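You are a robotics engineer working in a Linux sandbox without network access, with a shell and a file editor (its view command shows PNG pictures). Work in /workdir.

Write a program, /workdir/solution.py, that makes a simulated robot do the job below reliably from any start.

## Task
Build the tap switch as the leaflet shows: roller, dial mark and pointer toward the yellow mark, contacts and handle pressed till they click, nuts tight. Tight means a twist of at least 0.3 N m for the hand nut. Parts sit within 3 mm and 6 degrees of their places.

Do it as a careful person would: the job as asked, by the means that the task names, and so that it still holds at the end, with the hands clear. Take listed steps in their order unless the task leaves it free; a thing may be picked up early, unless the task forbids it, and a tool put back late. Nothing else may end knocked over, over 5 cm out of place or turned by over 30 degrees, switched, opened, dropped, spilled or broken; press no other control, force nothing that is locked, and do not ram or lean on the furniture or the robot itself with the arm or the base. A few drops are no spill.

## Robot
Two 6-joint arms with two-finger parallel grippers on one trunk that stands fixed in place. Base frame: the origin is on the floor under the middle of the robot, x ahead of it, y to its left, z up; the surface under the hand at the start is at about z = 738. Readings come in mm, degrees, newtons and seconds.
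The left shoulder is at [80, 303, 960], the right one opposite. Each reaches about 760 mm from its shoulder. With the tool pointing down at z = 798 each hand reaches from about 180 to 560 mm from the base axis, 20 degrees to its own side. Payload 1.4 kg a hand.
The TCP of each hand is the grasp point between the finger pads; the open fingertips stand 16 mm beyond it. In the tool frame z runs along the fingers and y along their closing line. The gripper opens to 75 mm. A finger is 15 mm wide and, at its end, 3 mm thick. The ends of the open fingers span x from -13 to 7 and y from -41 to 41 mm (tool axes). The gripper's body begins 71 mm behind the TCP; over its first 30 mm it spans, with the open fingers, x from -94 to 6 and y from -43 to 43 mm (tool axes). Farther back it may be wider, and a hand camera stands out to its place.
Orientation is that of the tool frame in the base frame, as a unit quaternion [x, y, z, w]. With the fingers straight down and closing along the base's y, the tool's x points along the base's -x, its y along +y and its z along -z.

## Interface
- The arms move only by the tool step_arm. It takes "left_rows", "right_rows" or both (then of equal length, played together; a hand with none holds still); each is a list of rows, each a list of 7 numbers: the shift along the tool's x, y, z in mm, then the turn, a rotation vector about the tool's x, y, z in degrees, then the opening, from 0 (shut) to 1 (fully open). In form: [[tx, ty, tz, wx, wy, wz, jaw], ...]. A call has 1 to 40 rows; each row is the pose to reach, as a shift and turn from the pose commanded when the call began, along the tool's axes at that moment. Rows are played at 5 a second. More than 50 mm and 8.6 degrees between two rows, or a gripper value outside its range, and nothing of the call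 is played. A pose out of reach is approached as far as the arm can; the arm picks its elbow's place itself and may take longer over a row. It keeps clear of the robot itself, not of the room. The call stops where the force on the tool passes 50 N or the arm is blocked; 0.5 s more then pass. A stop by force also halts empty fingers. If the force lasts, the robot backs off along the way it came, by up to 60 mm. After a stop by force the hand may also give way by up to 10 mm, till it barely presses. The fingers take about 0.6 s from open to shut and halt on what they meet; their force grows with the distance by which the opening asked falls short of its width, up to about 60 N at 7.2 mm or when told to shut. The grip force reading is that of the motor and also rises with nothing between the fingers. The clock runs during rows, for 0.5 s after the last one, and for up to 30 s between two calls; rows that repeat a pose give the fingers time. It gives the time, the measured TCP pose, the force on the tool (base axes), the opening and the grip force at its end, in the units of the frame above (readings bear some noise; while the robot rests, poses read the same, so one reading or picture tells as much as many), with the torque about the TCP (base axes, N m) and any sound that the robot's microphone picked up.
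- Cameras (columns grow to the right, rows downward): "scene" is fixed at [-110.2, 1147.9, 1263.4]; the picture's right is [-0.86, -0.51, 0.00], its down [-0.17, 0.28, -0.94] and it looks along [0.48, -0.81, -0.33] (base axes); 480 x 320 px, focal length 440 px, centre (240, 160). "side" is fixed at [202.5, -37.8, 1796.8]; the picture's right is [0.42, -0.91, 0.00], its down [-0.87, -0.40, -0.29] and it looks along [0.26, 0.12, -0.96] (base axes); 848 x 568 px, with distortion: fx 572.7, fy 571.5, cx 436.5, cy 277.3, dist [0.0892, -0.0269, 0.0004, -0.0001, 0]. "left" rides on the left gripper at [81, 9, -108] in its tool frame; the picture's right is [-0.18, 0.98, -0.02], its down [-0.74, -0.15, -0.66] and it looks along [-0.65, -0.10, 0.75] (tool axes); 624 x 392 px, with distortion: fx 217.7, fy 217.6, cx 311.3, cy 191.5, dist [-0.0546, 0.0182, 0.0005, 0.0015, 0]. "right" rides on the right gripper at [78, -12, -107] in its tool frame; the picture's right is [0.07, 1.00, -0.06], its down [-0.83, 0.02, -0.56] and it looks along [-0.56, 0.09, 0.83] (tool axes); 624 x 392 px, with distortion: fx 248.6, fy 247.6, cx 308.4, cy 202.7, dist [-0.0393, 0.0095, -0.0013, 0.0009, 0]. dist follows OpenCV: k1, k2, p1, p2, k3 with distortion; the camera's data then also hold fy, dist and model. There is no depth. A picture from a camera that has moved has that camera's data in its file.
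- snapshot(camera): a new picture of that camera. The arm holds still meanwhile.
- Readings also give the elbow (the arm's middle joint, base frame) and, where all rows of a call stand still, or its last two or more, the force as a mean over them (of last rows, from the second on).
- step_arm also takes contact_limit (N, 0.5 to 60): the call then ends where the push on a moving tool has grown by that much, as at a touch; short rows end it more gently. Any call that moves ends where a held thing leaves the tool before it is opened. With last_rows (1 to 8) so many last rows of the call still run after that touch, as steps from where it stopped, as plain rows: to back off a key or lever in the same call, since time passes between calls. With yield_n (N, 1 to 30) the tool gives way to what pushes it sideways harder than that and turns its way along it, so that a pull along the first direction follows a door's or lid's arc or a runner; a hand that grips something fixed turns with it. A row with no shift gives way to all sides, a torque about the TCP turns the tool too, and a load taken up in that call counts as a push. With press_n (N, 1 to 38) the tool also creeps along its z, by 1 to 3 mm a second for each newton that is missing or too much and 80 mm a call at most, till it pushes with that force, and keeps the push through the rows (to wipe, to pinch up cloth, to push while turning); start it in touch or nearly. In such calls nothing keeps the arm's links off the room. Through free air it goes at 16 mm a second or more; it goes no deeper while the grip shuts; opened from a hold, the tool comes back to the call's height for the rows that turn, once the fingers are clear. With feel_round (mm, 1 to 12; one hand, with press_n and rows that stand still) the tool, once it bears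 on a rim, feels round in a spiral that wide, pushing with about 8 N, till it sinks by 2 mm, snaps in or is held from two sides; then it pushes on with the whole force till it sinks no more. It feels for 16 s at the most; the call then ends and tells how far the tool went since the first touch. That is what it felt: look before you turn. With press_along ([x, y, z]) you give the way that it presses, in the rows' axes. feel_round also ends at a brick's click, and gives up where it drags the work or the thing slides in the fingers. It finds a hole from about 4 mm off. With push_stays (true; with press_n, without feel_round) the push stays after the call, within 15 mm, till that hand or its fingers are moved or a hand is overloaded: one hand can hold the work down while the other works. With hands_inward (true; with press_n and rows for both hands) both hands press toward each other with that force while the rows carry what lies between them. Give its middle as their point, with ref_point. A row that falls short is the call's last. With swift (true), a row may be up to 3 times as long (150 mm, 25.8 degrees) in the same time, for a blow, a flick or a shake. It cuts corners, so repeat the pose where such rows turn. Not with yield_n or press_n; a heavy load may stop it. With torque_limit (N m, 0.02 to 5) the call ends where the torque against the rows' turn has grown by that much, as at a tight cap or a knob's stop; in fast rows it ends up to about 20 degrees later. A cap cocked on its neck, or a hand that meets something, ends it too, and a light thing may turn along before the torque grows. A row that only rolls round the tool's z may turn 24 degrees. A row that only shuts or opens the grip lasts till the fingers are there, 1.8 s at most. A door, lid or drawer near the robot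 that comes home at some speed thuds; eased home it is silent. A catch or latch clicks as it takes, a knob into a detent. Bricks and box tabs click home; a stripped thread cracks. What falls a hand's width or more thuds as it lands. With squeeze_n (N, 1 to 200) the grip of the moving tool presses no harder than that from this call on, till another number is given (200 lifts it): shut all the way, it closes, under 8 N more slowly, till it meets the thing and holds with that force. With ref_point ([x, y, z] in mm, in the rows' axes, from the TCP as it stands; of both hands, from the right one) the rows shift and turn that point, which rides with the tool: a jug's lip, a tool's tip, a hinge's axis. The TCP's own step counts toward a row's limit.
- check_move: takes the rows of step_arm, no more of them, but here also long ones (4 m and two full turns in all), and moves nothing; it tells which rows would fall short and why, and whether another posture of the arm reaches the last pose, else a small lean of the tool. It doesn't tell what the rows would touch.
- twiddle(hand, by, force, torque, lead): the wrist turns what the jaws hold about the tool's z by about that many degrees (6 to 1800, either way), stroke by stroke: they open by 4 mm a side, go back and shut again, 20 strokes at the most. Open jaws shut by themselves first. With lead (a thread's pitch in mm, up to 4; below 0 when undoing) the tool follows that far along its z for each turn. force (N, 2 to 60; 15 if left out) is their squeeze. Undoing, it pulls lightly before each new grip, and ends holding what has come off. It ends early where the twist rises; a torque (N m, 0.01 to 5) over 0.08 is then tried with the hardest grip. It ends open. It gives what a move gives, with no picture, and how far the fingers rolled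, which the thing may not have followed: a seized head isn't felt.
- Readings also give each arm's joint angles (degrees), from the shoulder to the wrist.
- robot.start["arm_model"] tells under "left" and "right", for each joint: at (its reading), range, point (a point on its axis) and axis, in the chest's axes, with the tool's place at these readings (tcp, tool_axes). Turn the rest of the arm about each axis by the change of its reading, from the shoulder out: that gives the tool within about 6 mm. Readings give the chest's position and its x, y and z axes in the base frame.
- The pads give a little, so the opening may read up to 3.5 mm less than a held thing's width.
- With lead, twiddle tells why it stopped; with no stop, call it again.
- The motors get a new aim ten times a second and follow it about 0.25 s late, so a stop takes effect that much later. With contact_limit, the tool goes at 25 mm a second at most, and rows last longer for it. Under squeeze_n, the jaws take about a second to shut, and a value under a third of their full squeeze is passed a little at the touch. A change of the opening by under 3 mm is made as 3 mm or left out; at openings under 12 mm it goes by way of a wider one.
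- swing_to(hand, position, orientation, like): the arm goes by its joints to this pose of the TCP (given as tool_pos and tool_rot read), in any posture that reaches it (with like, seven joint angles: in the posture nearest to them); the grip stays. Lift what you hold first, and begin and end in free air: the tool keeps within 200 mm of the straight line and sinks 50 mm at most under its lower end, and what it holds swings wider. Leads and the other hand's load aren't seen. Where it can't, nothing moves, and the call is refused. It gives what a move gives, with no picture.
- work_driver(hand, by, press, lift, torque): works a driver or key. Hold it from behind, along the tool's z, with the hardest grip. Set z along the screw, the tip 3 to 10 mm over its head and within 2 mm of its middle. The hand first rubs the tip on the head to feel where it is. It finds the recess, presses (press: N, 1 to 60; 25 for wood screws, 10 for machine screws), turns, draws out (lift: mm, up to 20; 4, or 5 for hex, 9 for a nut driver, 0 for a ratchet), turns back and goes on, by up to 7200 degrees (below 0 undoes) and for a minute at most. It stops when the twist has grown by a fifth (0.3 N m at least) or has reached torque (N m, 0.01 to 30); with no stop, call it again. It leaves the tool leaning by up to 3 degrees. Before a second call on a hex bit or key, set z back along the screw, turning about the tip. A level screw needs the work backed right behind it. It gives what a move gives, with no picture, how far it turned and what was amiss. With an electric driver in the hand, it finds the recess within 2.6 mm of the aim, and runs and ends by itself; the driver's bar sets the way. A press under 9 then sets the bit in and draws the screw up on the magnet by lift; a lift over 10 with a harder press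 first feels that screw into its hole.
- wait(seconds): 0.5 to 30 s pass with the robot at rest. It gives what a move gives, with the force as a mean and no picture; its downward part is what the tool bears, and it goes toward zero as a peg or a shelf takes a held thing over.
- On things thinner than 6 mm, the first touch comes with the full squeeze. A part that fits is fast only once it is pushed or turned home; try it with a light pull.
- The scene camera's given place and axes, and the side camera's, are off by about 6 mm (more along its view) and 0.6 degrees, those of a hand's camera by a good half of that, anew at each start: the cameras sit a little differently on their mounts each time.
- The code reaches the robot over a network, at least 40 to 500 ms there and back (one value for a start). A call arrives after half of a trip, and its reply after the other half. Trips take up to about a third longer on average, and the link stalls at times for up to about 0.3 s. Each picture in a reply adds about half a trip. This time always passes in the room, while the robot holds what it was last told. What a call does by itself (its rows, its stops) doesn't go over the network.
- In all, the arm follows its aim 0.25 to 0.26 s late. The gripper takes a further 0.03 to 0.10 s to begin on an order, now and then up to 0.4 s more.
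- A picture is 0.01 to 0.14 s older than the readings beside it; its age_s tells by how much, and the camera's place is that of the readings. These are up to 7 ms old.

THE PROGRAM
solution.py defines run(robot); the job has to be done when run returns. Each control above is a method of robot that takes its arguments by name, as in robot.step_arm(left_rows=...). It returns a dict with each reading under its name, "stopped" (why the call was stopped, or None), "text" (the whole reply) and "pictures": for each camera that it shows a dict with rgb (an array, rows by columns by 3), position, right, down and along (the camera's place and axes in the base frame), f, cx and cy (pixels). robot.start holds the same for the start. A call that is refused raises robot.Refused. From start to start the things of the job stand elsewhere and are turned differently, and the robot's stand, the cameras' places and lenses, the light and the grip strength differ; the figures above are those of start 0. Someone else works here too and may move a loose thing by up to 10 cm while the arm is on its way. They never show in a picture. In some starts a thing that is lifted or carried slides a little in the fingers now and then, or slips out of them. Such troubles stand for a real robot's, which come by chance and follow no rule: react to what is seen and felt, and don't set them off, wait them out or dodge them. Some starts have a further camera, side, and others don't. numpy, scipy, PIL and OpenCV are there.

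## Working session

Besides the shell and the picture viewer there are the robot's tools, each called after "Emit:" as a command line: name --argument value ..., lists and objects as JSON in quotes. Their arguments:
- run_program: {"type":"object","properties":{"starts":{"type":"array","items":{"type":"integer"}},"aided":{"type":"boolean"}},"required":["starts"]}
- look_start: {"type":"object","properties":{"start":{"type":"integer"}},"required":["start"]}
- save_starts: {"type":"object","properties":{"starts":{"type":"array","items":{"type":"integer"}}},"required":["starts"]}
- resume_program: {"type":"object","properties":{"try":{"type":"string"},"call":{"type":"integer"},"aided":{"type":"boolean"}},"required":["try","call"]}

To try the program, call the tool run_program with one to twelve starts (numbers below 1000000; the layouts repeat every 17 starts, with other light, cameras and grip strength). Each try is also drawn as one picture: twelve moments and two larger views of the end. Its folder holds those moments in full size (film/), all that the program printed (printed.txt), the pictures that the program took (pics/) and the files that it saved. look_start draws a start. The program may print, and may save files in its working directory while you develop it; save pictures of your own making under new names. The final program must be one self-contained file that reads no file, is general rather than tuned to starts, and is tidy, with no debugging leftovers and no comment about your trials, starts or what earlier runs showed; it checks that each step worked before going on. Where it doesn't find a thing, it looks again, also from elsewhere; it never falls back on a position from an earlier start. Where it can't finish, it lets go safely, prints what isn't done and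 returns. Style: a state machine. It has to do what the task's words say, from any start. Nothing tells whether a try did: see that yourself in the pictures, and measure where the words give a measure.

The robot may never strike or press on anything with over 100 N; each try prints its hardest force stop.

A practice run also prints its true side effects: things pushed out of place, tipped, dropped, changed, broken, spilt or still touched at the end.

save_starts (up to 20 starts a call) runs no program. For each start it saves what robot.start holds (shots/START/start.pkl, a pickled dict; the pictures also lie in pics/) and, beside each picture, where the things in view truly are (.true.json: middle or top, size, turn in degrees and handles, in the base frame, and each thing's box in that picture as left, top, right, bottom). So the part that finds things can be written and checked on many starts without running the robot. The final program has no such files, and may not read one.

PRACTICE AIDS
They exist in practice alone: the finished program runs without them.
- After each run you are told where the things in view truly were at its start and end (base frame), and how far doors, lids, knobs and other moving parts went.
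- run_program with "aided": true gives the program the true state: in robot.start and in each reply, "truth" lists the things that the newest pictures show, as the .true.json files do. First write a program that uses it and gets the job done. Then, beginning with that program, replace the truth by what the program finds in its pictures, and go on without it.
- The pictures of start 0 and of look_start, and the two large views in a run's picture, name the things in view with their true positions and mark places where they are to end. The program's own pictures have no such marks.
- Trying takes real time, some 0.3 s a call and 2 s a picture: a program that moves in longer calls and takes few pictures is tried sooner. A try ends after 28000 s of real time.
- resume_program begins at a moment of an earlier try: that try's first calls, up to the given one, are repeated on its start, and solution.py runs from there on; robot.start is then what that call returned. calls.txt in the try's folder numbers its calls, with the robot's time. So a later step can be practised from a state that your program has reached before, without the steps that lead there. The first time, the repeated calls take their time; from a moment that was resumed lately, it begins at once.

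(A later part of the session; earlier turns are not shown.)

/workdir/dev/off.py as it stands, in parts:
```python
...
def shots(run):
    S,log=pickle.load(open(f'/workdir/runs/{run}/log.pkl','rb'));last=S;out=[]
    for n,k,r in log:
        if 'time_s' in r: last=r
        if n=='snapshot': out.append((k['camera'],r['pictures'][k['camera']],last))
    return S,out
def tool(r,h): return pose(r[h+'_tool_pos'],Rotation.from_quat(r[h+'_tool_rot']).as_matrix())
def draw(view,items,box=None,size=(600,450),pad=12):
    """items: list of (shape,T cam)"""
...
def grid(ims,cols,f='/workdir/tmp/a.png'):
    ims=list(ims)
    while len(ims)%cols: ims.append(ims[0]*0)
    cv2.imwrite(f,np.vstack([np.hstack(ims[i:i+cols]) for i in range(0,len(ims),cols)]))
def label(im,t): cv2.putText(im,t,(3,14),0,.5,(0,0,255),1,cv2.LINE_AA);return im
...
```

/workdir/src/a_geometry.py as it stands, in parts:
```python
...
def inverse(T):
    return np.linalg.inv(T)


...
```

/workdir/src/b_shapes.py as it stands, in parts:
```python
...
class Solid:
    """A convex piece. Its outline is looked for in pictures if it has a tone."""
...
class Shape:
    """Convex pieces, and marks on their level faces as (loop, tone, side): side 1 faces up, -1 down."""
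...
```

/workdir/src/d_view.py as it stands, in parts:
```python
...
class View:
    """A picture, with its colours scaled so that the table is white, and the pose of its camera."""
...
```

View /workdir/tmp/a.png

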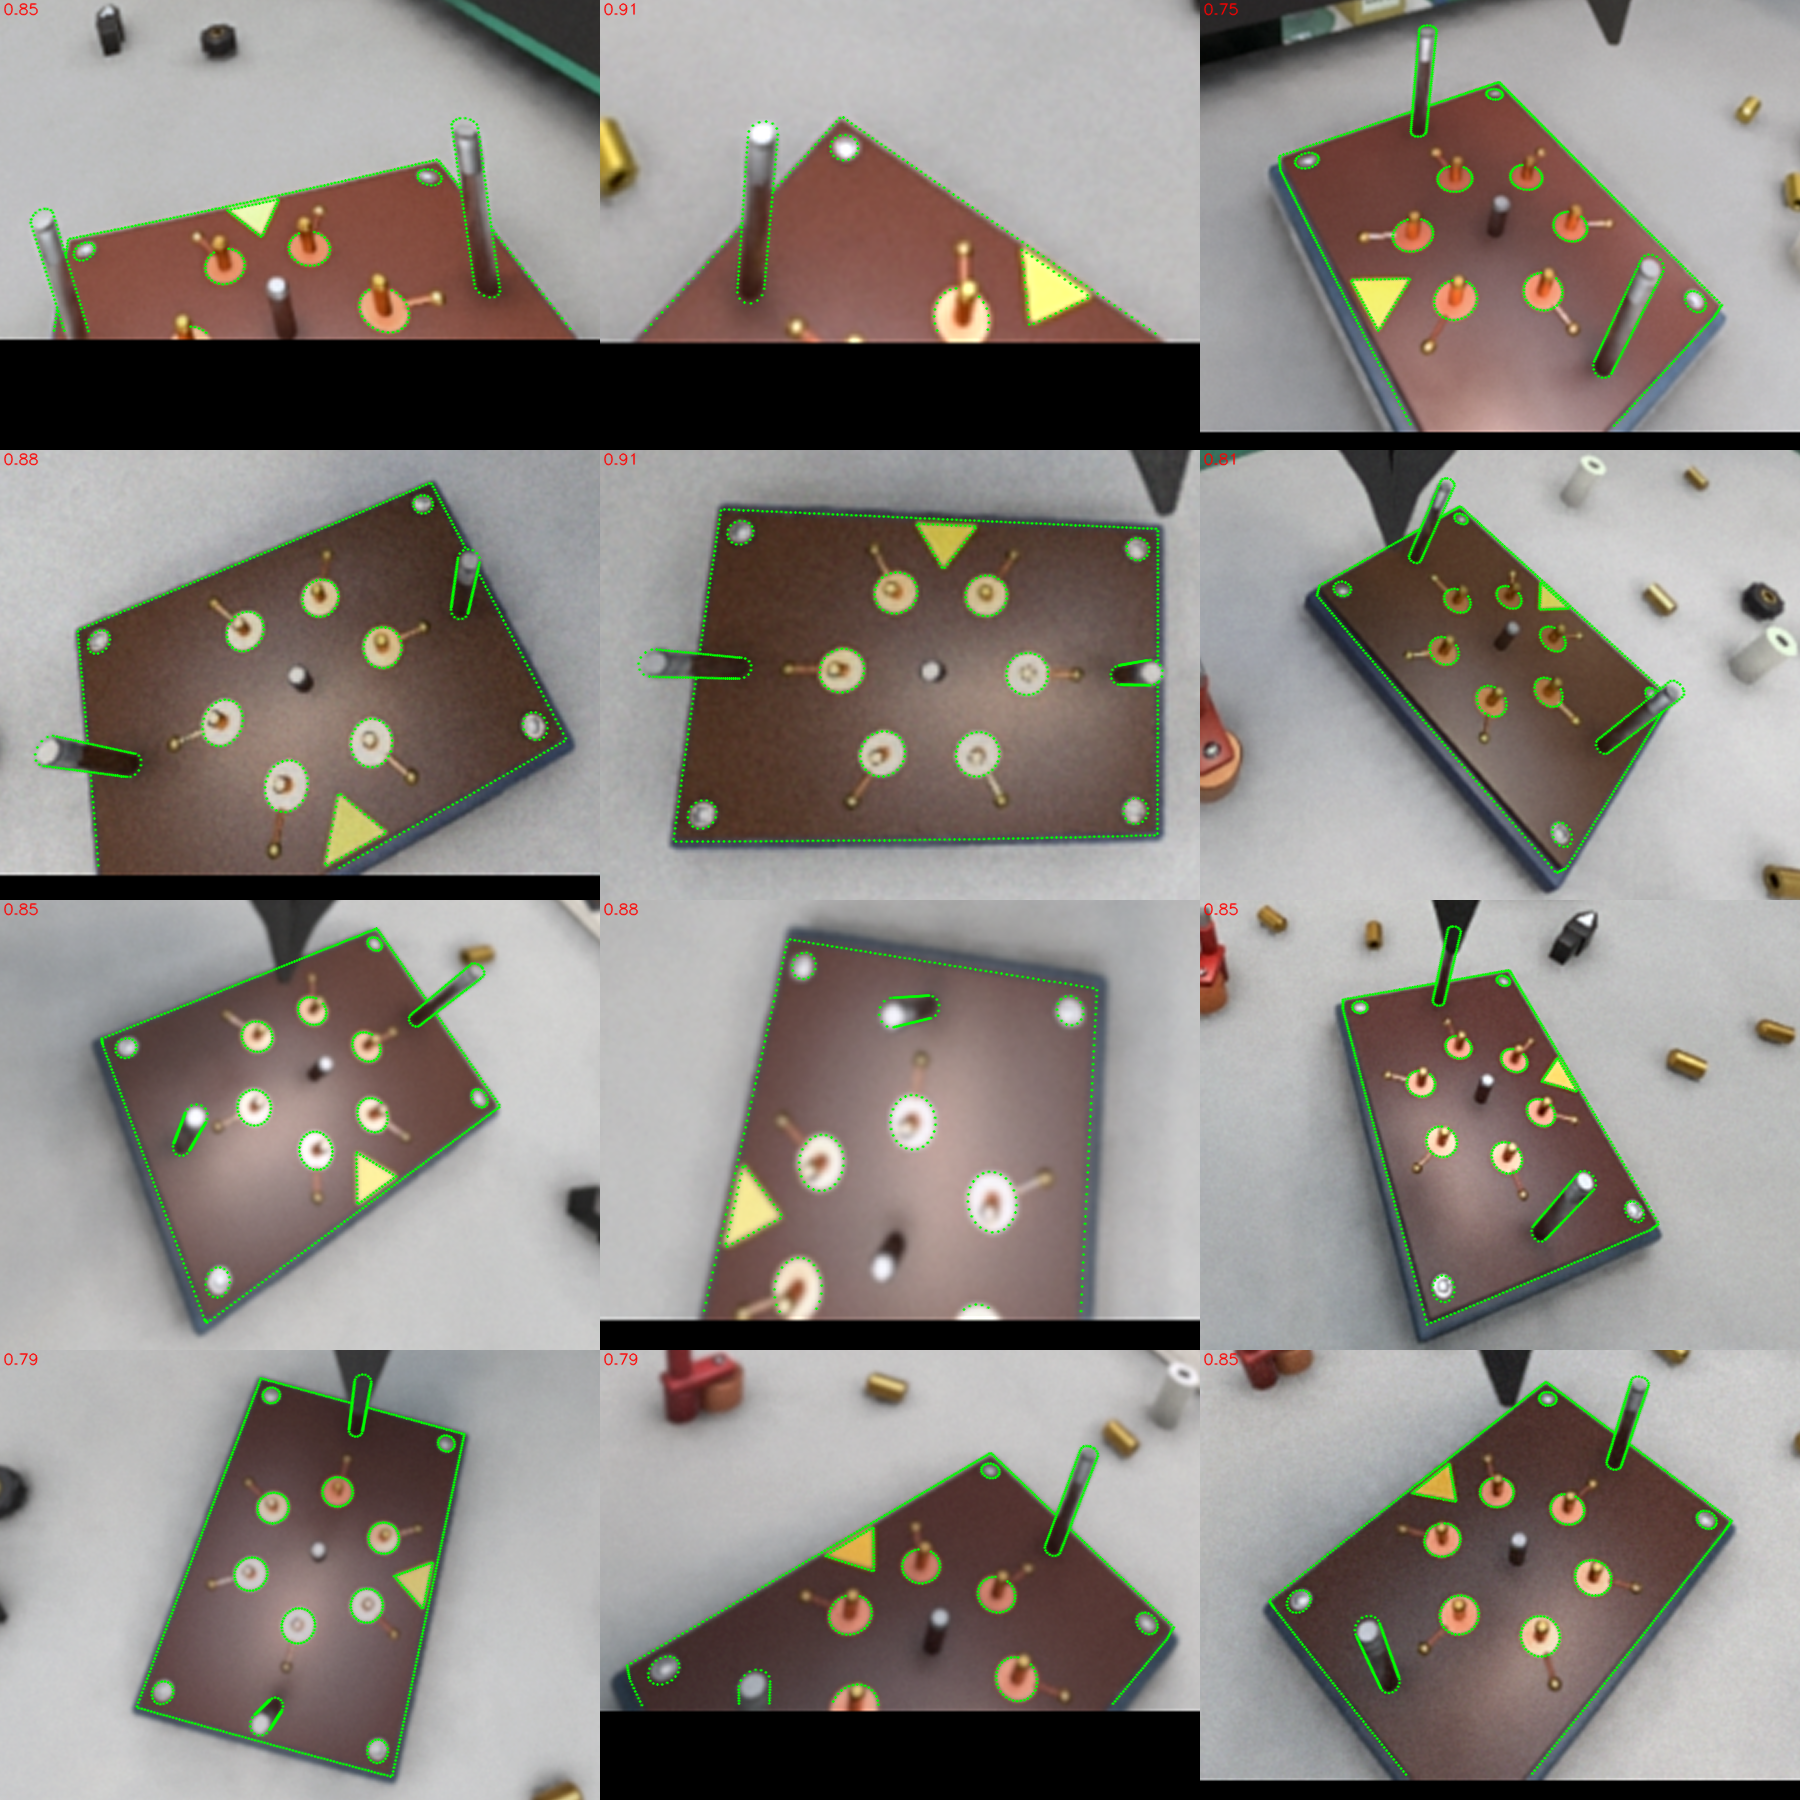

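```bash
cd /workdir; cat > dev/gfing.py <<'E'
GF=dict(x1=6,x0=-10,tz=16,tt=2.5,rx1=6,rx0=-70,rz=-60,ry=24,mz=-25,my=9)
def make_fingers(G,w):
    g=type('g',(),G);so=[]
    for sg in(1,-1):
        P=np.array([(g.x1,0,g.tz),(g.x0,0,g.tz),(g.x1,g.tt,g.tz),(g.x0,g.tt,g.tz),(g.rx1,0,g.rz),(g.rx0,0,g.rz),(g.rx1,g.ry,g.rz)])
        P[:,1]=sg*(P[:,1]+w/2);so.append(Solid(P,DARK))
    return Shape(so)
E
cat > t.py <<'E'
exec(open('dev/off.py').read());exec(open('dev/gfing.py').read())
ims=[]
for run,idx in (('007_start0',(0,4,1)),('007_start11',(0,3,1))):
    S,sh=shots(run)
    for i in idx:
        h,p,r=sh[i];v=View(p);v.rgb=255*(v.rgb/255)**.55
        T=inverse(v.pose)@tool(r,h)
        ims.append(label(draw(v,[(make_fingers(GF,r[h+'_width']),T)],box=(130,140,510,392),size=(640,430)),h+str(inverse(T)[:3,3].round())))
S,sh=shots('005_start0')
for i in(0,4,6):
    h,p,r=sh[i];v=View(p);v.rgb=255*(v.rgb/255)**.5
    T=inverse(v.pose)@tool(r,'left');ims.append(draw(v,[(make_fingers(GF,r['left_width']),T)],pad=35,size=(640,430)))
grid(ims,3)
E
python3 t.py
```

```text
(no output)
```

View /workdir/tmp/a.png

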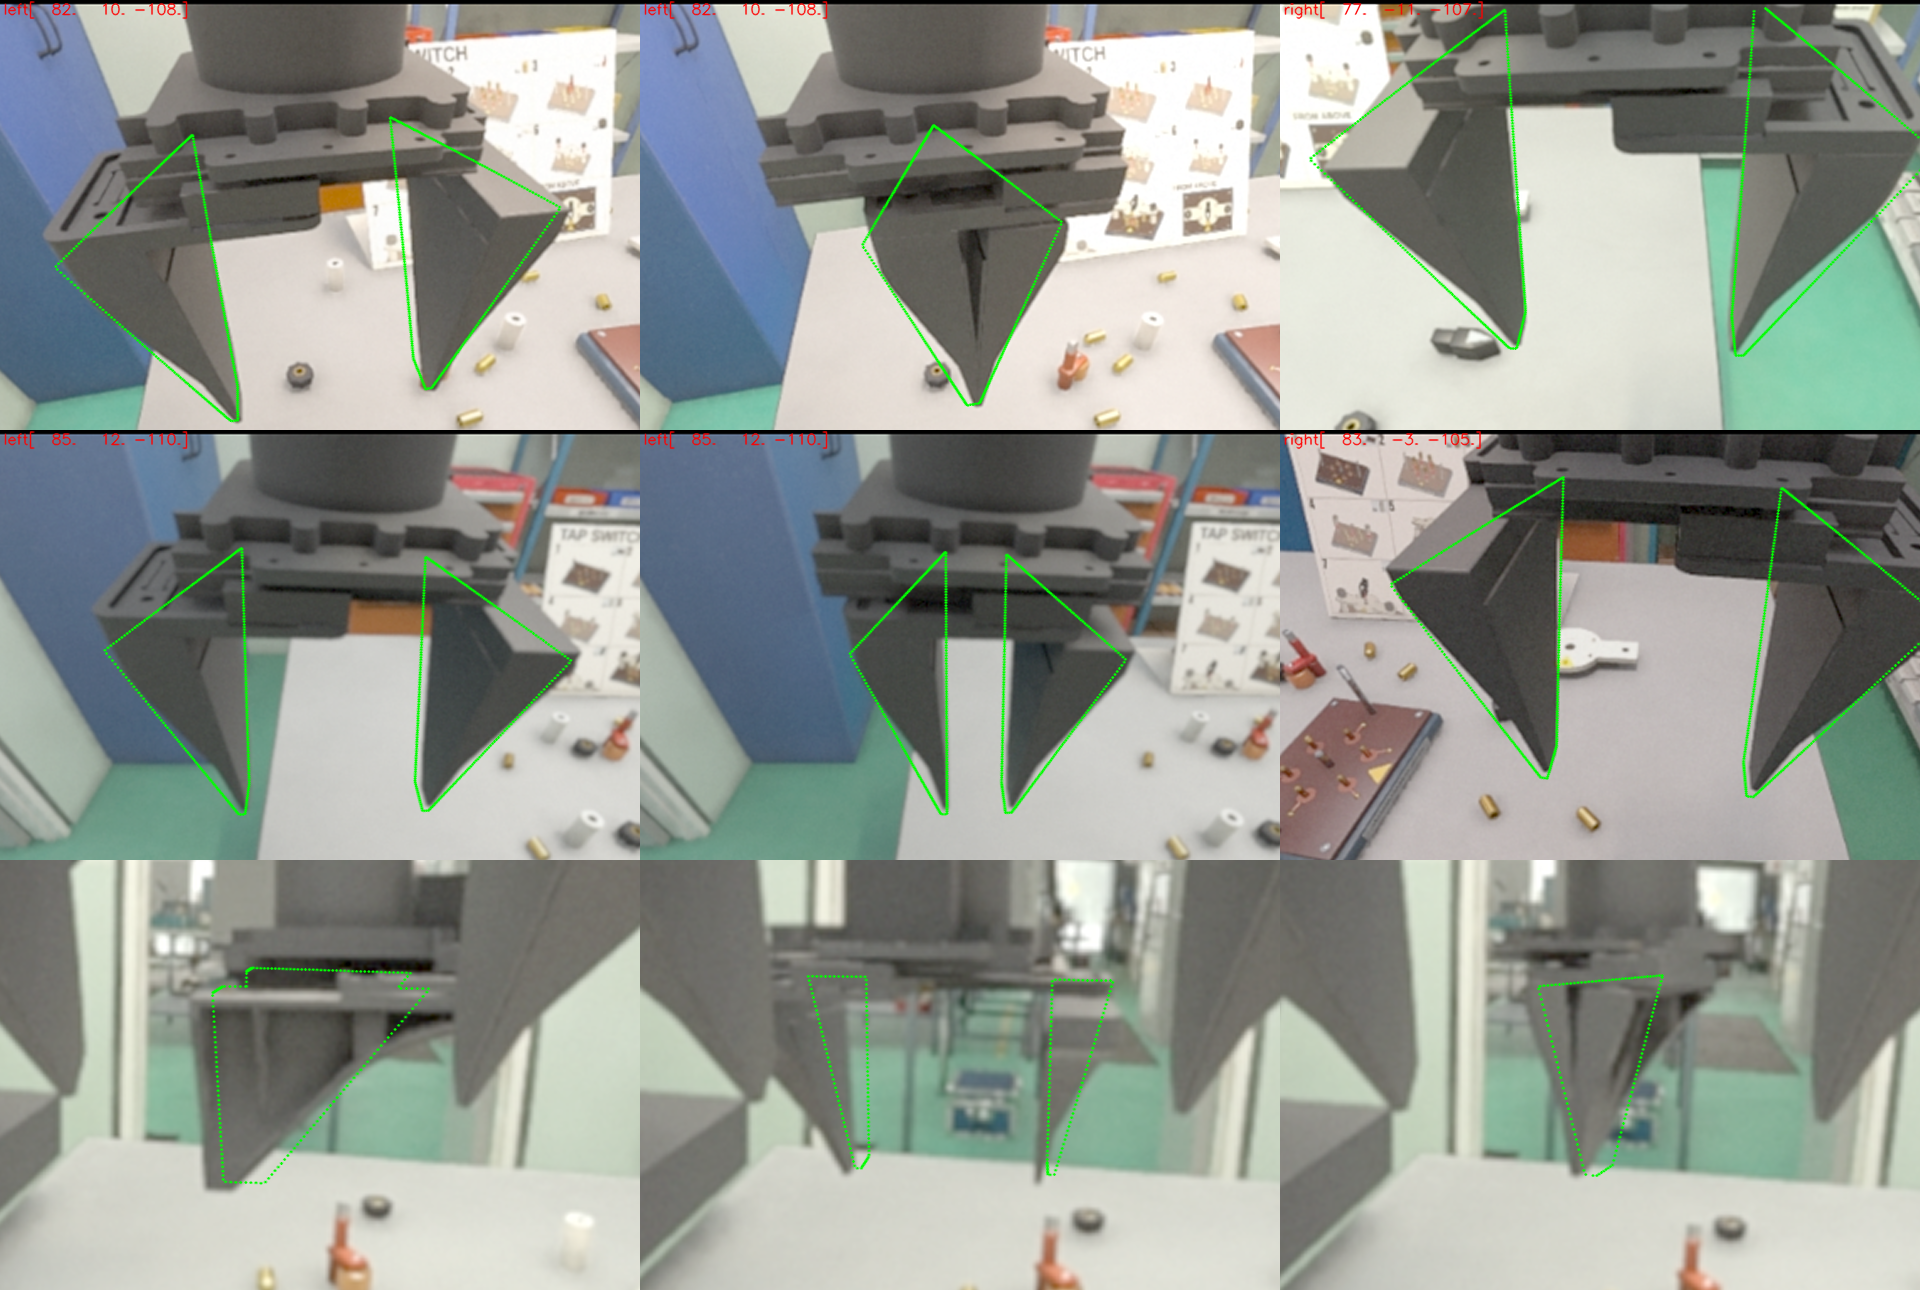

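```bash
cd /workdir && ls && ls src dev runs && cat src/a_geometry.py src/b_shapes.py
```

```text
dev
mont.py
pics
runs
shots
solution.py
src
start0
t.py
tmp
dev:
cam0.py
exh.py
exp1.py
exp2.py
exp3.py
exp4.py
gbase.py
gfing.py
kin.py
off.py

runs:
003_start1
004_start0
005_start0
006_start0
007_start0
007_start11
007_start14
007_start4

src:
a_geometry.py
b_shapes.py
d_view.py
import itertools
from dataclasses import dataclass

import cv2
import numpy as np
from scipy.spatial import ConvexHull
from scipy.spatial.transform import Rotation

HANDS = ("left", "right")


# ---------------------------------------------------------------- poses (4 x 4, mm, degrees)

def rot(axis, degrees):
    """Turn about the x, y or z axis; an array of angles gives a stack of poses."""
    a = np.radians(degrees)
    i, j = {"x": (1, 2), "y": (2, 0), "z": (0, 1)}[axis]
    T = np.zeros(np.shape(a) + (4, 4)) + np.eye(4)
    T[..., i, i] = T[..., j, j] = np.cos(a)
    T[..., j, i], T[..., i, j] = np.sin(a), -np.sin(a)
    return T


def shift(x=0.0, y=0.0, z=0.0):
    xyz = np.stack(np.broadcast_arrays(x, y, z), -1)
    T = np.zeros(xyz.shape[:-1] + (4, 4)) + np.eye(4)
    T[..., :3, 3] = xyz
    return T


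def pose(position, R):
    T = np.eye(4)
    T[:3, :3], T[:3, 3] = R, position
    return T


def inverse(T):
    return np.linalg.inv(T)


def apply(T, points):
    """Points (n x 3) through one pose or a stack of poses."""
    return np.asarray(points, float) @ np.swapaxes(T[..., :3, :3], -1, -2) + T[..., None, :3, 3]


def point(T, p):
    return T[..., :3, :3] @ np.asarray(p, float) + T[..., :3, 3]


def nudged(T, d):
    """T shifted by d[:3] and turned about its own origin by the rotation vector d[3:]."""
    return pose(T[:3, 3] + d[:3], cv2.Rodrigues(np.radians(d[3:6]))[0] @ T[:3, :3])


def difference(A, B):
    """The d for which nudged(B, d) is A; also for stacks."""
    R = A[..., :3, :3] @ np.swapaxes(B[..., :3, :3], -1, -2)
    return np.concatenate([A[..., :3, 3] - B[..., :3, 3], Rotation.from_matrix(R).as_rotvec(degrees=True)], -1)


def heading(v):
    v = np.asarray(v)
    return np.degrees(np.arctan2(v[..., 1], v[..., 0]))


def wrap(degrees, period=360.0):
    return (degrees + period / 2) % period - period / 2


def length(v):
    return np.linalg.norm(v, axis=-1)


def unit(v):
    return v / np.maximum(length(v), 1e-9)[..., None]


# ---------------------------------------------------------------- shapes

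# How the inside of a contour differs from its outside, as weights on red, green and blue.
LIGHT, DARK, WARM, GOLD, ANY = range(5)
TONES = np.array([[1, 0, 0], [0, -1, 0], [1, 0, -1], [0.5, 0.5, -1], [0.33, 0.34, 0.33]], np.float32)


def circle(r, z, x=0.0, y=0.0, n=40):
    a = np.arange(n) * 2 * np.pi / n
    return np.column_stack([x + r * np.cos(a), y + r * np.sin(a), np.full(n, z)])


def flat(corners, z):
    return np.column_stack([corners, np.full(len(corners), z)]).astype(float)


def rectangle(x0, x1, y0, y1):
    return [(x0, y0), (x1, y0), (x1, y1), (x0, y1)]


class Solid:
    """A convex piece. Its outline is looked for in pictures if it has a tone."""

    def __init__(self, corners, tone=None, rough=None):
        self.corners, self.tone = np.asarray(corners, float), tone
        self.planes = np.unique(ConvexHull(self.corners if rough is None else rough).equations.round(5), axis=0)
        self.middle = (self.corners.min(0) + self.corners.max(0)) / 2
        self.radius = length(self.corners - self.middle).max()

    def distance(self, points):
        return (points @ self.planes[:, :3].T + self.planes[:, 3]).max(-1)

    def hides(self, points, eye, margin):
        """Whether the lines from the points to the eye pass through the piece, grown by the margin."""
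        at = points @ self.planes[:, :3].T + self.planes[:, 3] - margin
        rate = (eye - points) @ self.planes[:, :3].T + 1e-9
        enter = np.where(rate < 0, -at / rate, 0).max(1)
        leave = np.where(rate > 0, -at / rate, 1).min(1)
        return np.maximum(enter, 0) < np.minimum(leave, 1)

    def silhouette(self, eye):
        """The corners that outline the piece, counter-clockwise as the eye sees them."""
        w = unit(eye - self.middle)
        u = unit(np.cross([0.36, 0.8, 0.48], w))
        rays = (self.corners - eye) @ np.array([u, np.cross(w, u), -w]).T
        seen = (1000 * rays[:, :2] / np.maximum(rays[:, 2:], 1)).astype(np.float32)
        return self.corners[cv2.convexHull(seen, returnPoints=False)[:, 0]]


def turned(profile, tone=None, x=0.0, y=0.0):
    """A round piece from (radius, height) pairs."""
    fine, rough = (np.vstack([circle(r, z, x, y, n) for r, z in profile]) for n in (40, 14))
    return Solid(fine, tone, rough)


def prism(corners, z0, z1, tone=None):
    return Solid(np.vstack([flat(corners, z0), flat(corners, z1)]), tone)


def along_loop(loop, step):
    """Evenly spaced points of a closed line, and its direction at each."""
    sides = np.roll(loop, -1, 0) - loop
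    ends = np.cumsum(length(sides))
    count = max(6, int(ends[-1] / step))
    way = (np.arange(count) + 0.5) * ends[-1] / count
    i = np.searchsorted(ends, way)
    tangents = unit(sides[i])
    return loop[i] + sides[i] - tangents * (ends[i] - way)[:, None], tangents


class Shape:
    """Convex pieces, and marks on their level faces as (loop, tone, side): side 1 faces up, -1 down."""

    def __init__(self, solids, marks=()):
        self.solids, self.marks = list(solids), list(marks)
        self.corners = np.vstack([s.corners for s in self.solids])
        self.middle = (self.corners.min(0) + self.corners.max(0)) / 2
        self.radius = length(self.corners - self.middle).max()

    def hides(self, points, eye, margin):
        return np.any([s.hides(points, eye, margin) for s in self.solids], 0)

    def contours(self, eye, step):
        """Points, directions and tones of the contours that the eye can see."""
        loops = [(s.silhouette(eye), s.tone, i) for i, s in enumerate(self.solids) if s.tone is not None]
        loops += [(loop[::side], tone, -1) for loop, tone, side in self.marks
                  if side * unit(eye - loop[0])[2] > 0.2]
        samples = [along_loop(loop, step) for loop, _, _ in loops]
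        points, tangents = (np.vstack(column) for column in zip(*samples))
        counts = [len(p) for p, _ in samples]
        tones, owner = (np.repeat([loop[k] for loop in loops], counts) for k in (1, 2))
        lifted = points + 0.6 * unit(eye - points)
        seen = np.ones(len(points), bool)
        for i, solid in enumerate(self.solids):
            near = length(np.cross(unit(points - eye), solid.middle - eye)) < solid.radius
            near = np.flatnonzero(near & seen & (owner != i))
            alike = (tones[near] == solid.tone) & (owner[near] >= 0)
            start = np.where(alike[:, None], 2 * points[near] - eye, lifted[near])
            seen[near] = ~solid.hides(start, eye, 0.0)
        return points[seen], tangents[seen], tones[seen]
```

```bash
cd /workdir && cat src/d_view.py dev/off.py dev/gbase.py dev/gfing.py
```

```text
# ---------------------------------------------------------------- pictures

class View:
    """A picture, with its colours scaled so that the table is white, and the pose of its camera."""

    def __init__(self, picture):
        self.rgb = picture["rgb"].astype(np.float32)
        self.size = np.array(self.rgb.shape[1::-1])
        self.focal = np.array([picture["f"], picture.get("fy", picture["f"])])
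        self.centre = np.array([picture["cx"], picture["cy"]]) - 0.5
        self.dist = np.array(picture.get("dist", np.zeros(5)), float)
        axes = np.array([picture["right"], picture["down"], picture["along"]]).T
        self.pose = pose(picture["position"], Rotation.from_matrix(axes).as_matrix())
        self.free = np.ones(self.rgb.shape[:2], np.uint8)
        self.slopes = None

    def project(self, points):
        """Pixels of points in the camera's frame."""
        depth = np.maximum(points[..., 2], 0.4 * length(points[..., :2]) + 1e-6)
        x, y = points[..., 0] / depth, points[..., 1] / depth
        k1, k2, p1, p2, k3 = self.dist
        r = x * x + y * y
        gain = 1 + r * (k1 + r * (k2 + r * k3))
        bent = [x * gain + 2 * p1 * x * y + p2 * (r + 2 * x * x), y * gain + p1 * (r + 2 * y * y) + 2 * p2 * x * y]
        return np.stack(bent, -1) * self.focal + self.centre

    def pixels(self, points):
        return self.project(apply(inverse(self.pose), points))

    def on_level(self, pixels, z):
        """Where the rays of the pixels meet the level z."""
        ideal = (np.asarray(pixels, float).reshape(-1, 1, 2) - self.centre) / self.focal
        rays = flat(cv2.undistortPoints(ideal, np.eye(3), self.dist)[:, 0], 1) @ self.pose[:3, :3].T
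        return self.pose[:3, 3] + rays * ((z - self.pose[2, 3]) / np.minimum(rays[:, 2], -1e-3))[:, None]

    def shows(self, pixels):
        inside = np.all((pixels > 2) & (pixels < self.size - 3), -1)
        u, v = np.moveaxis(np.clip(np.round(pixels), 0, self.size - 1).astype(int), -1, 0)
        return inside & (self.free[v, u] > 0)

    def stencil(self, shape, T, grow):
        """The pixels that a shape covers; T leads from its frame to the camera's."""
        mask = np.zeros_like(self.free)
        eye = inverse(T)[:3, 3]
        for solid in shape.solids:
            if point(T, solid.middle)[2] > 0:
                outline = self.project(apply(T, along_loop(solid.silhouette(eye), 2.0)[0]))
                cv2.fillPoly(mask, [np.round(outline).astype(np.int32)], 1)
        return cv2.dilate(mask, cv2.getStructuringElement(cv2.MORPH_ELLIPSE, (2 * grow + 1,) * 2))

    def balance(self, table):
        grid = np.mgrid[4:self.size[0]:8, 4:self.size[1]:8].reshape(2, -1).T
        grid = grid[self.shows(grid)]
        x, y, _ = self.on_level(grid, table).T
        on_table = (x > 200) & (x < 680) & (abs(y) < 470)
        grid = grid[on_table] if on_table.sum() > 50 else grid
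        colours = self.rgb[grid[:, 1], grid[:, 0]]
        order = np.argsort(colours.min(1))
        self.rgb /= np.maximum(np.median(colours[order[len(order) // 2:len(order) * 9 // 10]], 0), 20)

    def sample(self, pixels):
        grid = pixels.astype(np.float32).reshape(len(pixels), -1, 2)
        colours = cv2.remap(self.rgb, grid, None, cv2.INTER_LINEAR, borderMode=cv2.BORDER_REPLICATE)
        return colours.reshape(pixels.shape[:-1] + (3,))


class Outline:
    """The contours of a shape as they should appear in a view. T leads from the shape to the camera."""

    def __init__(self, view, shape, T, screens=(), spacing=2.5):
        self.view = view
        eye = inverse(T)[:3, 3]
        points, tangents, tones = shape.contours(eye, spacing * length(eye - shape.middle) / view.focal[0])
        seen = view.shows(view.project(apply(T, points)))
        for screen, S in screens:
            back = inverse(S)
            seen[seen] = ~screen.hides(apply(back @ T, points[seen]), back[:3, 3], 1.2)
        self.share = seen.mean()
        self.points, self.tangents, self.tones = points[seen], tangents[seen], tones[seen]
        self.place(T)

    def place(self, T):
        self.pixels = self.view.project(apply(T, self.points))
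        way = unit(self.view.project(apply(T, self.points + 0.1 * self.tangents)) - self.pixels)
        self.normals = np.column_stack([-way[:, 1], way[:, 0]])

    def edges(self, reach):
        """For each point, how far outward its edge lies in the picture and how clear it is (0 to 1)."""
        steps = np.arange(-reach - 1.5, reach + 1.6, 0.5)
        line = self.pixels[:, None] + steps[:, None] * self.normals[:, None]
        aside = 0.8 * self.normals[:, None, ::-1] * [1, -1]
        colours = (self.view.sample(line + aside) + self.view.sample(line - aside)) / 2
        values = np.einsum("nsc,nc->ns", colours, TONES[self.tones])
        drop = (values[:, :-4] + values[:, 1:-3] - values[:, 3:-1] - values[:, 4:]) / 1.5
        drop = np.where((self.tones == ANY)[:, None], abs(drop), drop)
        before, at, after = drop[:, :-2], drop[:, 1:-1], drop[:, 2:]
        steps = steps[3:-3]
        peaks = np.where((at >= before) & (at > after), np.maximum(at, 0), 0)
        best = np.argmax(np.sqrt(peaks) * np.exp(-0.5 * (steps / reach) ** 2), 1)
        before, at, after, peak = (a[np.arange(len(best)), best] for a in (before, at, after, peaks))
        fine = np.clip(0.25 * (before - after) / np.minimum(before - 2 * at + after, -1e-6), -0.25, 0.25)
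        return steps[best] + fine, peak ** 2 / (peak ** 2 + 0.05 ** 2)

    def best_slide(self, reach):
        """The slide across the picture with which the contours meet the most edges, and that share."""
        view = self.view
        if view.slopes is None:
            tones = cv2.GaussianBlur(view.rgb, (0, 0), 1.2) @ TONES.T
            slopes = np.stack([np.gradient(tones, axis=1), np.gradient(tones, axis=0)], -1)
            view.slopes = slopes / (length(slopes)[..., None] + np.float32(0.02))
        pick = slice(None, None, 1 + len(self.pixels) // 300)
        steps = np.arange(-reach, reach + 1, 1 if reach < 8 else 2)
        slides = np.stack(np.meshgrid(steps, steps), -1).reshape(-1, 2)
        spots = np.clip(np.round(self.pixels[pick]).astype(int) + slides[:, None], 0, view.size - 1)
        slopes = view.slopes[spots[..., 1], spots[..., 0], self.tones[pick]]
        across = -np.einsum("snk,nk->sn", slopes, self.normals[pick])
        across = np.where(self.tones[pick] == ANY, abs(across), np.maximum(across, 0))
        scores = (across ** 3 / ((slopes ** 2).sum(-1) + 1e-6) * view.free[spots[..., 1], spots[..., 0]]).mean(1)
        best = np.argmax(scores * (1 - 0.05 * (length(slides) / max(reach, 1)) ** 2))
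        return slides[best], scores[best]


@dataclass
class Fit:
    values: np.ndarray
    score: float
    share: float = 0.0
    information: np.ndarray = None


def fit(shape, sights, spread, slide=0, reaches=(4, 2.5, 1.5), start=None):
    """Finds the values at which the shape's contours lie on the pictures' edges.

    A sight is (view, pose of the shape in its camera as a function of the values, screens in front of it).
    The values are expected within `spread` of zero. The score is the share of the contours found in the last view.
    """
    count = len(spread)
    values = np.zeros(count) if start is None else np.array(start, float)
    swell = np.zeros(len(TONES))
    prior = np.diag(1 / np.r_[spread, np.full(len(TONES), 0.25)] ** 2)

    def rates(outline, placed):
        moved = [outline.view.project(apply(placed(values + 0.01 * d), outline.points)) for d in np.eye(count)]
        return (np.stack(moved, -1) - outline.pixels[..., None]) / 0.01

    if slide:
        view, placed, screens = sights[-1]
        outline = Outline(view, shape, placed(values), screens)
        if len(outline.points) < 8:
            return Fit(values, 0.0)
        A = rates(outline, placed).reshape(-1, count)
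        b = np.tile(outline.best_slide(slide)[0], len(outline.points))
        values += np.linalg.solve(A.T @ A + prior[:count, :count] * len(b) / 8, A.T @ b)
    for reach in reaches:
        outlines = [Outline(view, shape, placed(values), screens) for view, placed, screens in sights]
        if len(outlines[-1].points) < 8:
            return Fit(values, 0.0)
        for _ in range(3):
            H, g = np.zeros_like(prior), -prior @ np.r_[values, swell]
            for outline, (_, placed, _) in zip(outlines, sights):
                if len(outline.points) < 8:
                    continue
                outline.place(placed(values))
                offsets, clear = outline.edges(reach)
                offsets -= swell[outline.tones]
                A = np.column_stack([np.einsum("nk,nkv->nv", outline.normals, rates(outline, placed)),
                                     np.eye(len(TONES))[outline.tones]])
                weights = clear / (1 + (offsets / (0.55 * reach)) ** 2) ** 2 / (0.5 * reach) ** 2
                H += A.T @ (A * weights[:, None])
                g += A.T @ (weights * offsets)
            step = np.linalg.solve(H + prior, g)
            values, swell = values + step[:count], swell + step[count:]
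    H[count:, count:] += prior[count:, count:]
    information = H[:count, :count] - H[:count, count:] @ np.linalg.solve(H[count:, count:], H[count:, :count])
    return Fit(values, float(np.mean(clear * (abs(offsets) < 1.0))), outlines[-1].share, information)

import pickle,glob,sys,time,os,json
for f in sorted(glob.glob('/workdir/src/*.py')): exec(compile(open(f).read(),f,'exec'))
np.set_printoptions(precision=2,suppress=True,linewidth=200)
def shots(run):
    S,log=pickle.load(open(f'/workdir/runs/{run}/log.pkl','rb'));last=S;out=[]
    for n,k,r in log:
        if 'time_s' in r: last=r
        if n=='snapshot': out.append((k['camera'],r['pictures'][k['camera']],last))
    return S,out
def tool(r,h): return pose(r[h+'_tool_pos'],Rotation.from_quat(r[h+'_tool_rot']).as_matrix())
def draw(view,items,box=None,size=(600,450),pad=12):
    """items: list of (shape,T cam)"""
    ol=[Outline(view,s,T,spacing=1.5) for s,T in items]
    px=np.vstack([o.pixels for o in ol])
    if box is None:
        lo=px.min(0)-pad if len(px) else np.zeros(2);hi=px.max(0)+pad if len(px) else view.size
    else: lo,hi=np.array(box[:2]),np.array(box[2:])
    c=(lo+hi)/2;k=min(np.array(size)/(hi-lo))
    M=np.array([[-k,0,size[0]/2+k*c[0]],[0,-k,size[1]/2+k*c[1]]])
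    im=cv2.warpAffine(np.clip(view.rgb*(190 if view.rgb.max()<20 else 1),0,255).astype(np.uint8)[:,:,::-1].copy(),M,size,flags=cv2.INTER_CUBIC)
    for p in px@M[:,:2].T+M[:,2]: cv2.circle(im,tuple(np.round(p*8).astype(int).tolist()),6,(0,255,0),-1,cv2.LINE_AA,3)
    return im
def grid(ims,cols,f='/workdir/tmp/a.png'):
    ims=list(ims)
    while len(ims)%cols: ims.append(ims[0]*0)
    cv2.imwrite(f,np.vstack([np.hstack(ims[i:i+cols]) for i in range(0,len(ims),cols)]))
def label(im,t): cv2.putText(im,t,(3,14),0,.5,(0,0,255),1,cv2.LINE_AA);return im
NOM={'tap switch base':[190,135,92],'dial plate':[180,86,8],'rotor':[26,42.5,67],'pointer handle':[22,60,24],'spacer':[22,22,44]}
def true_scale(tr):
    a=[(t['size'][i],NOM[t['name']][i]) for t in tr if t['name'] in NOM for i in range(3)];a=np.array(a);return a[:,0]@a[:,1]/(a[:,1]@a[:,1])
def refine_geometry(make,G,names,obs,iters=4,spread=[3,3,3,1,1,1],reach=2.0,sig=3.0):
    """obs: list of [view,T(cam),scale]; joint fit of geometry and per-view pose"""
    from scipy.spatial import cKDTree
    for it in range(iters):
        n=len(names);H=np.eye(n+5)/sig**2;g=np.zeros(n+5);cache={};sc=[]
        for o in obs:
            view,T,s=o
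            if s not in cache: cache[s]=[make(G,s)]+[make({**G,k:G[k]+.1},s) for k in names]
            sh=cache[s]
            f=fit(sh[0],[(view,lambda d:T@nudged(np.eye(4),d),())],spread,reaches=(2.5,1.5));T=o[1]=T@nudged(np.eye(4),f.values);sc.append(f.score)
            ol=Outline(view,sh[0],T)
            if len(ol.points)<10: continue
            off,cl=ol.edges(reach);w=cl/(1+(off/(.55*reach))**2)**2
            cols=[];eye=inverse(T)[:3,3]
            for s2 in sh:
                P,Tn,to=s2.contours(eye,.3)
                d,i=cKDTree(np.c_[P,Tn*1.5,to*9]).query(np.c_[ol.points,ol.tangents*1.5,ol.tones*9])
                cols.append(np.where(d<.3,((view.project(apply(T,P[i]))-ol.pixels)*ol.normals).sum(1),np.nan))
            Ag=np.nan_to_num((np.array(cols[1:])-cols[0]).T/.1);Ag=np.c_[Ag,np.eye(5)[ol.tones]]
            Ap=np.array([((view.project(apply(T@nudged(np.eye(4),d*.01),ol.points))-ol.pixels)*ol.normals).sum(1)/.01 for d in np.eye(6)]).T
            Hp=np.linalg.inv(Ap.T@(Ap*w[:,None])+np.diag(1/np.array(spread)**2.));B=Ag.T@(Ap*w[:,None])
            H+=Ag.T@(Ag*w[:,None])-B@Hp@B.T;g+=Ag.T@(w*off)-B@Hp@(Ap.T@(w*off))
        d=np.linalg.solve(H,g)
        for k,x in zip(names,d): G[k]+=x
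        print(it,'score %.3f'%np.mean(sc),'swell',d[n:],'step',abs(d[:n]).max().round(2),flush=True)
    print({k:round(float(v),2) for k,v in G.items()})
G=dict(hx=91,hy=63.5,th=10,px=95,py=67.5,pz=21,ring=36.5,pad=8.5,pin=2.6,pinh=13,term=57,tr=2,piv=3.5,pivh=19,stud=75,sr=4,sh=68,sx=82,sy=54,scr=5,t0=42,t1=61,tw=12.5)
def make_base(G,s):
    g=type('g',(),{k:v*s for k,v in G.items()})
    so=[prism(rectangle(-g.hx,g.hx,-g.hy,g.hy),-g.th,0,WARM),prism(rectangle(-g.px,g.px,-g.py,g.py),-g.pz,-g.th)]
    so.append(turned([(g.piv,0),(g.piv,g.pivh-s),(g.piv-s,g.pivh)],None))
    for x in(-g.stud,g.stud): so.append(turned([(g.sr,0),(g.sr,g.sh-s),(g.sr-s,g.sh)],ANY,x))
    ma=[(flat([(-g.tw,-g.t1),(g.tw,-g.t1),(0,-g.t0)],.2),LIGHT,1)]
    for x,y,_ in circle(1,0,n=6):
        so.append(turned([(g.pin,0),(g.pin,g.pinh-s),(g.pin-s,g.pinh)],None,x*g.ring,y*g.ring))
        ma+=[(circle(g.pad,.2,x*g.ring,y*g.ring),LIGHT,1)]
    for x in(-g.sx,g.sx):
        for y in(-g.sy,g.sy): ma.append((circle(g.scr,.3,x,y),LIGHT,1))
    return Shape(so,ma)
GF=dict(x1=6,x0=-10,tz=16,tt=2.5,rx1=6,rx0=-70,rz=-60,ry=24,mz=-25,my=9)
def make_fingers(G,w):
    g=type('g',(),G);so=[]
    for sg in(1,-1):
        P=np.array([(g.x1,0,g.tz),(g.x0,0,g.tz),(g.x1,g.tt,g.tz),(g.x0,g.tt,g.tz),(g.rx1,0,g.rz),(g.rx0,0,g.rz),(g.rx1,g.ry,g.rz)])
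        P[:,1]=sg*(P[:,1]+w/2);so.append(Solid(P,DARK))
    return Shape(so)
```

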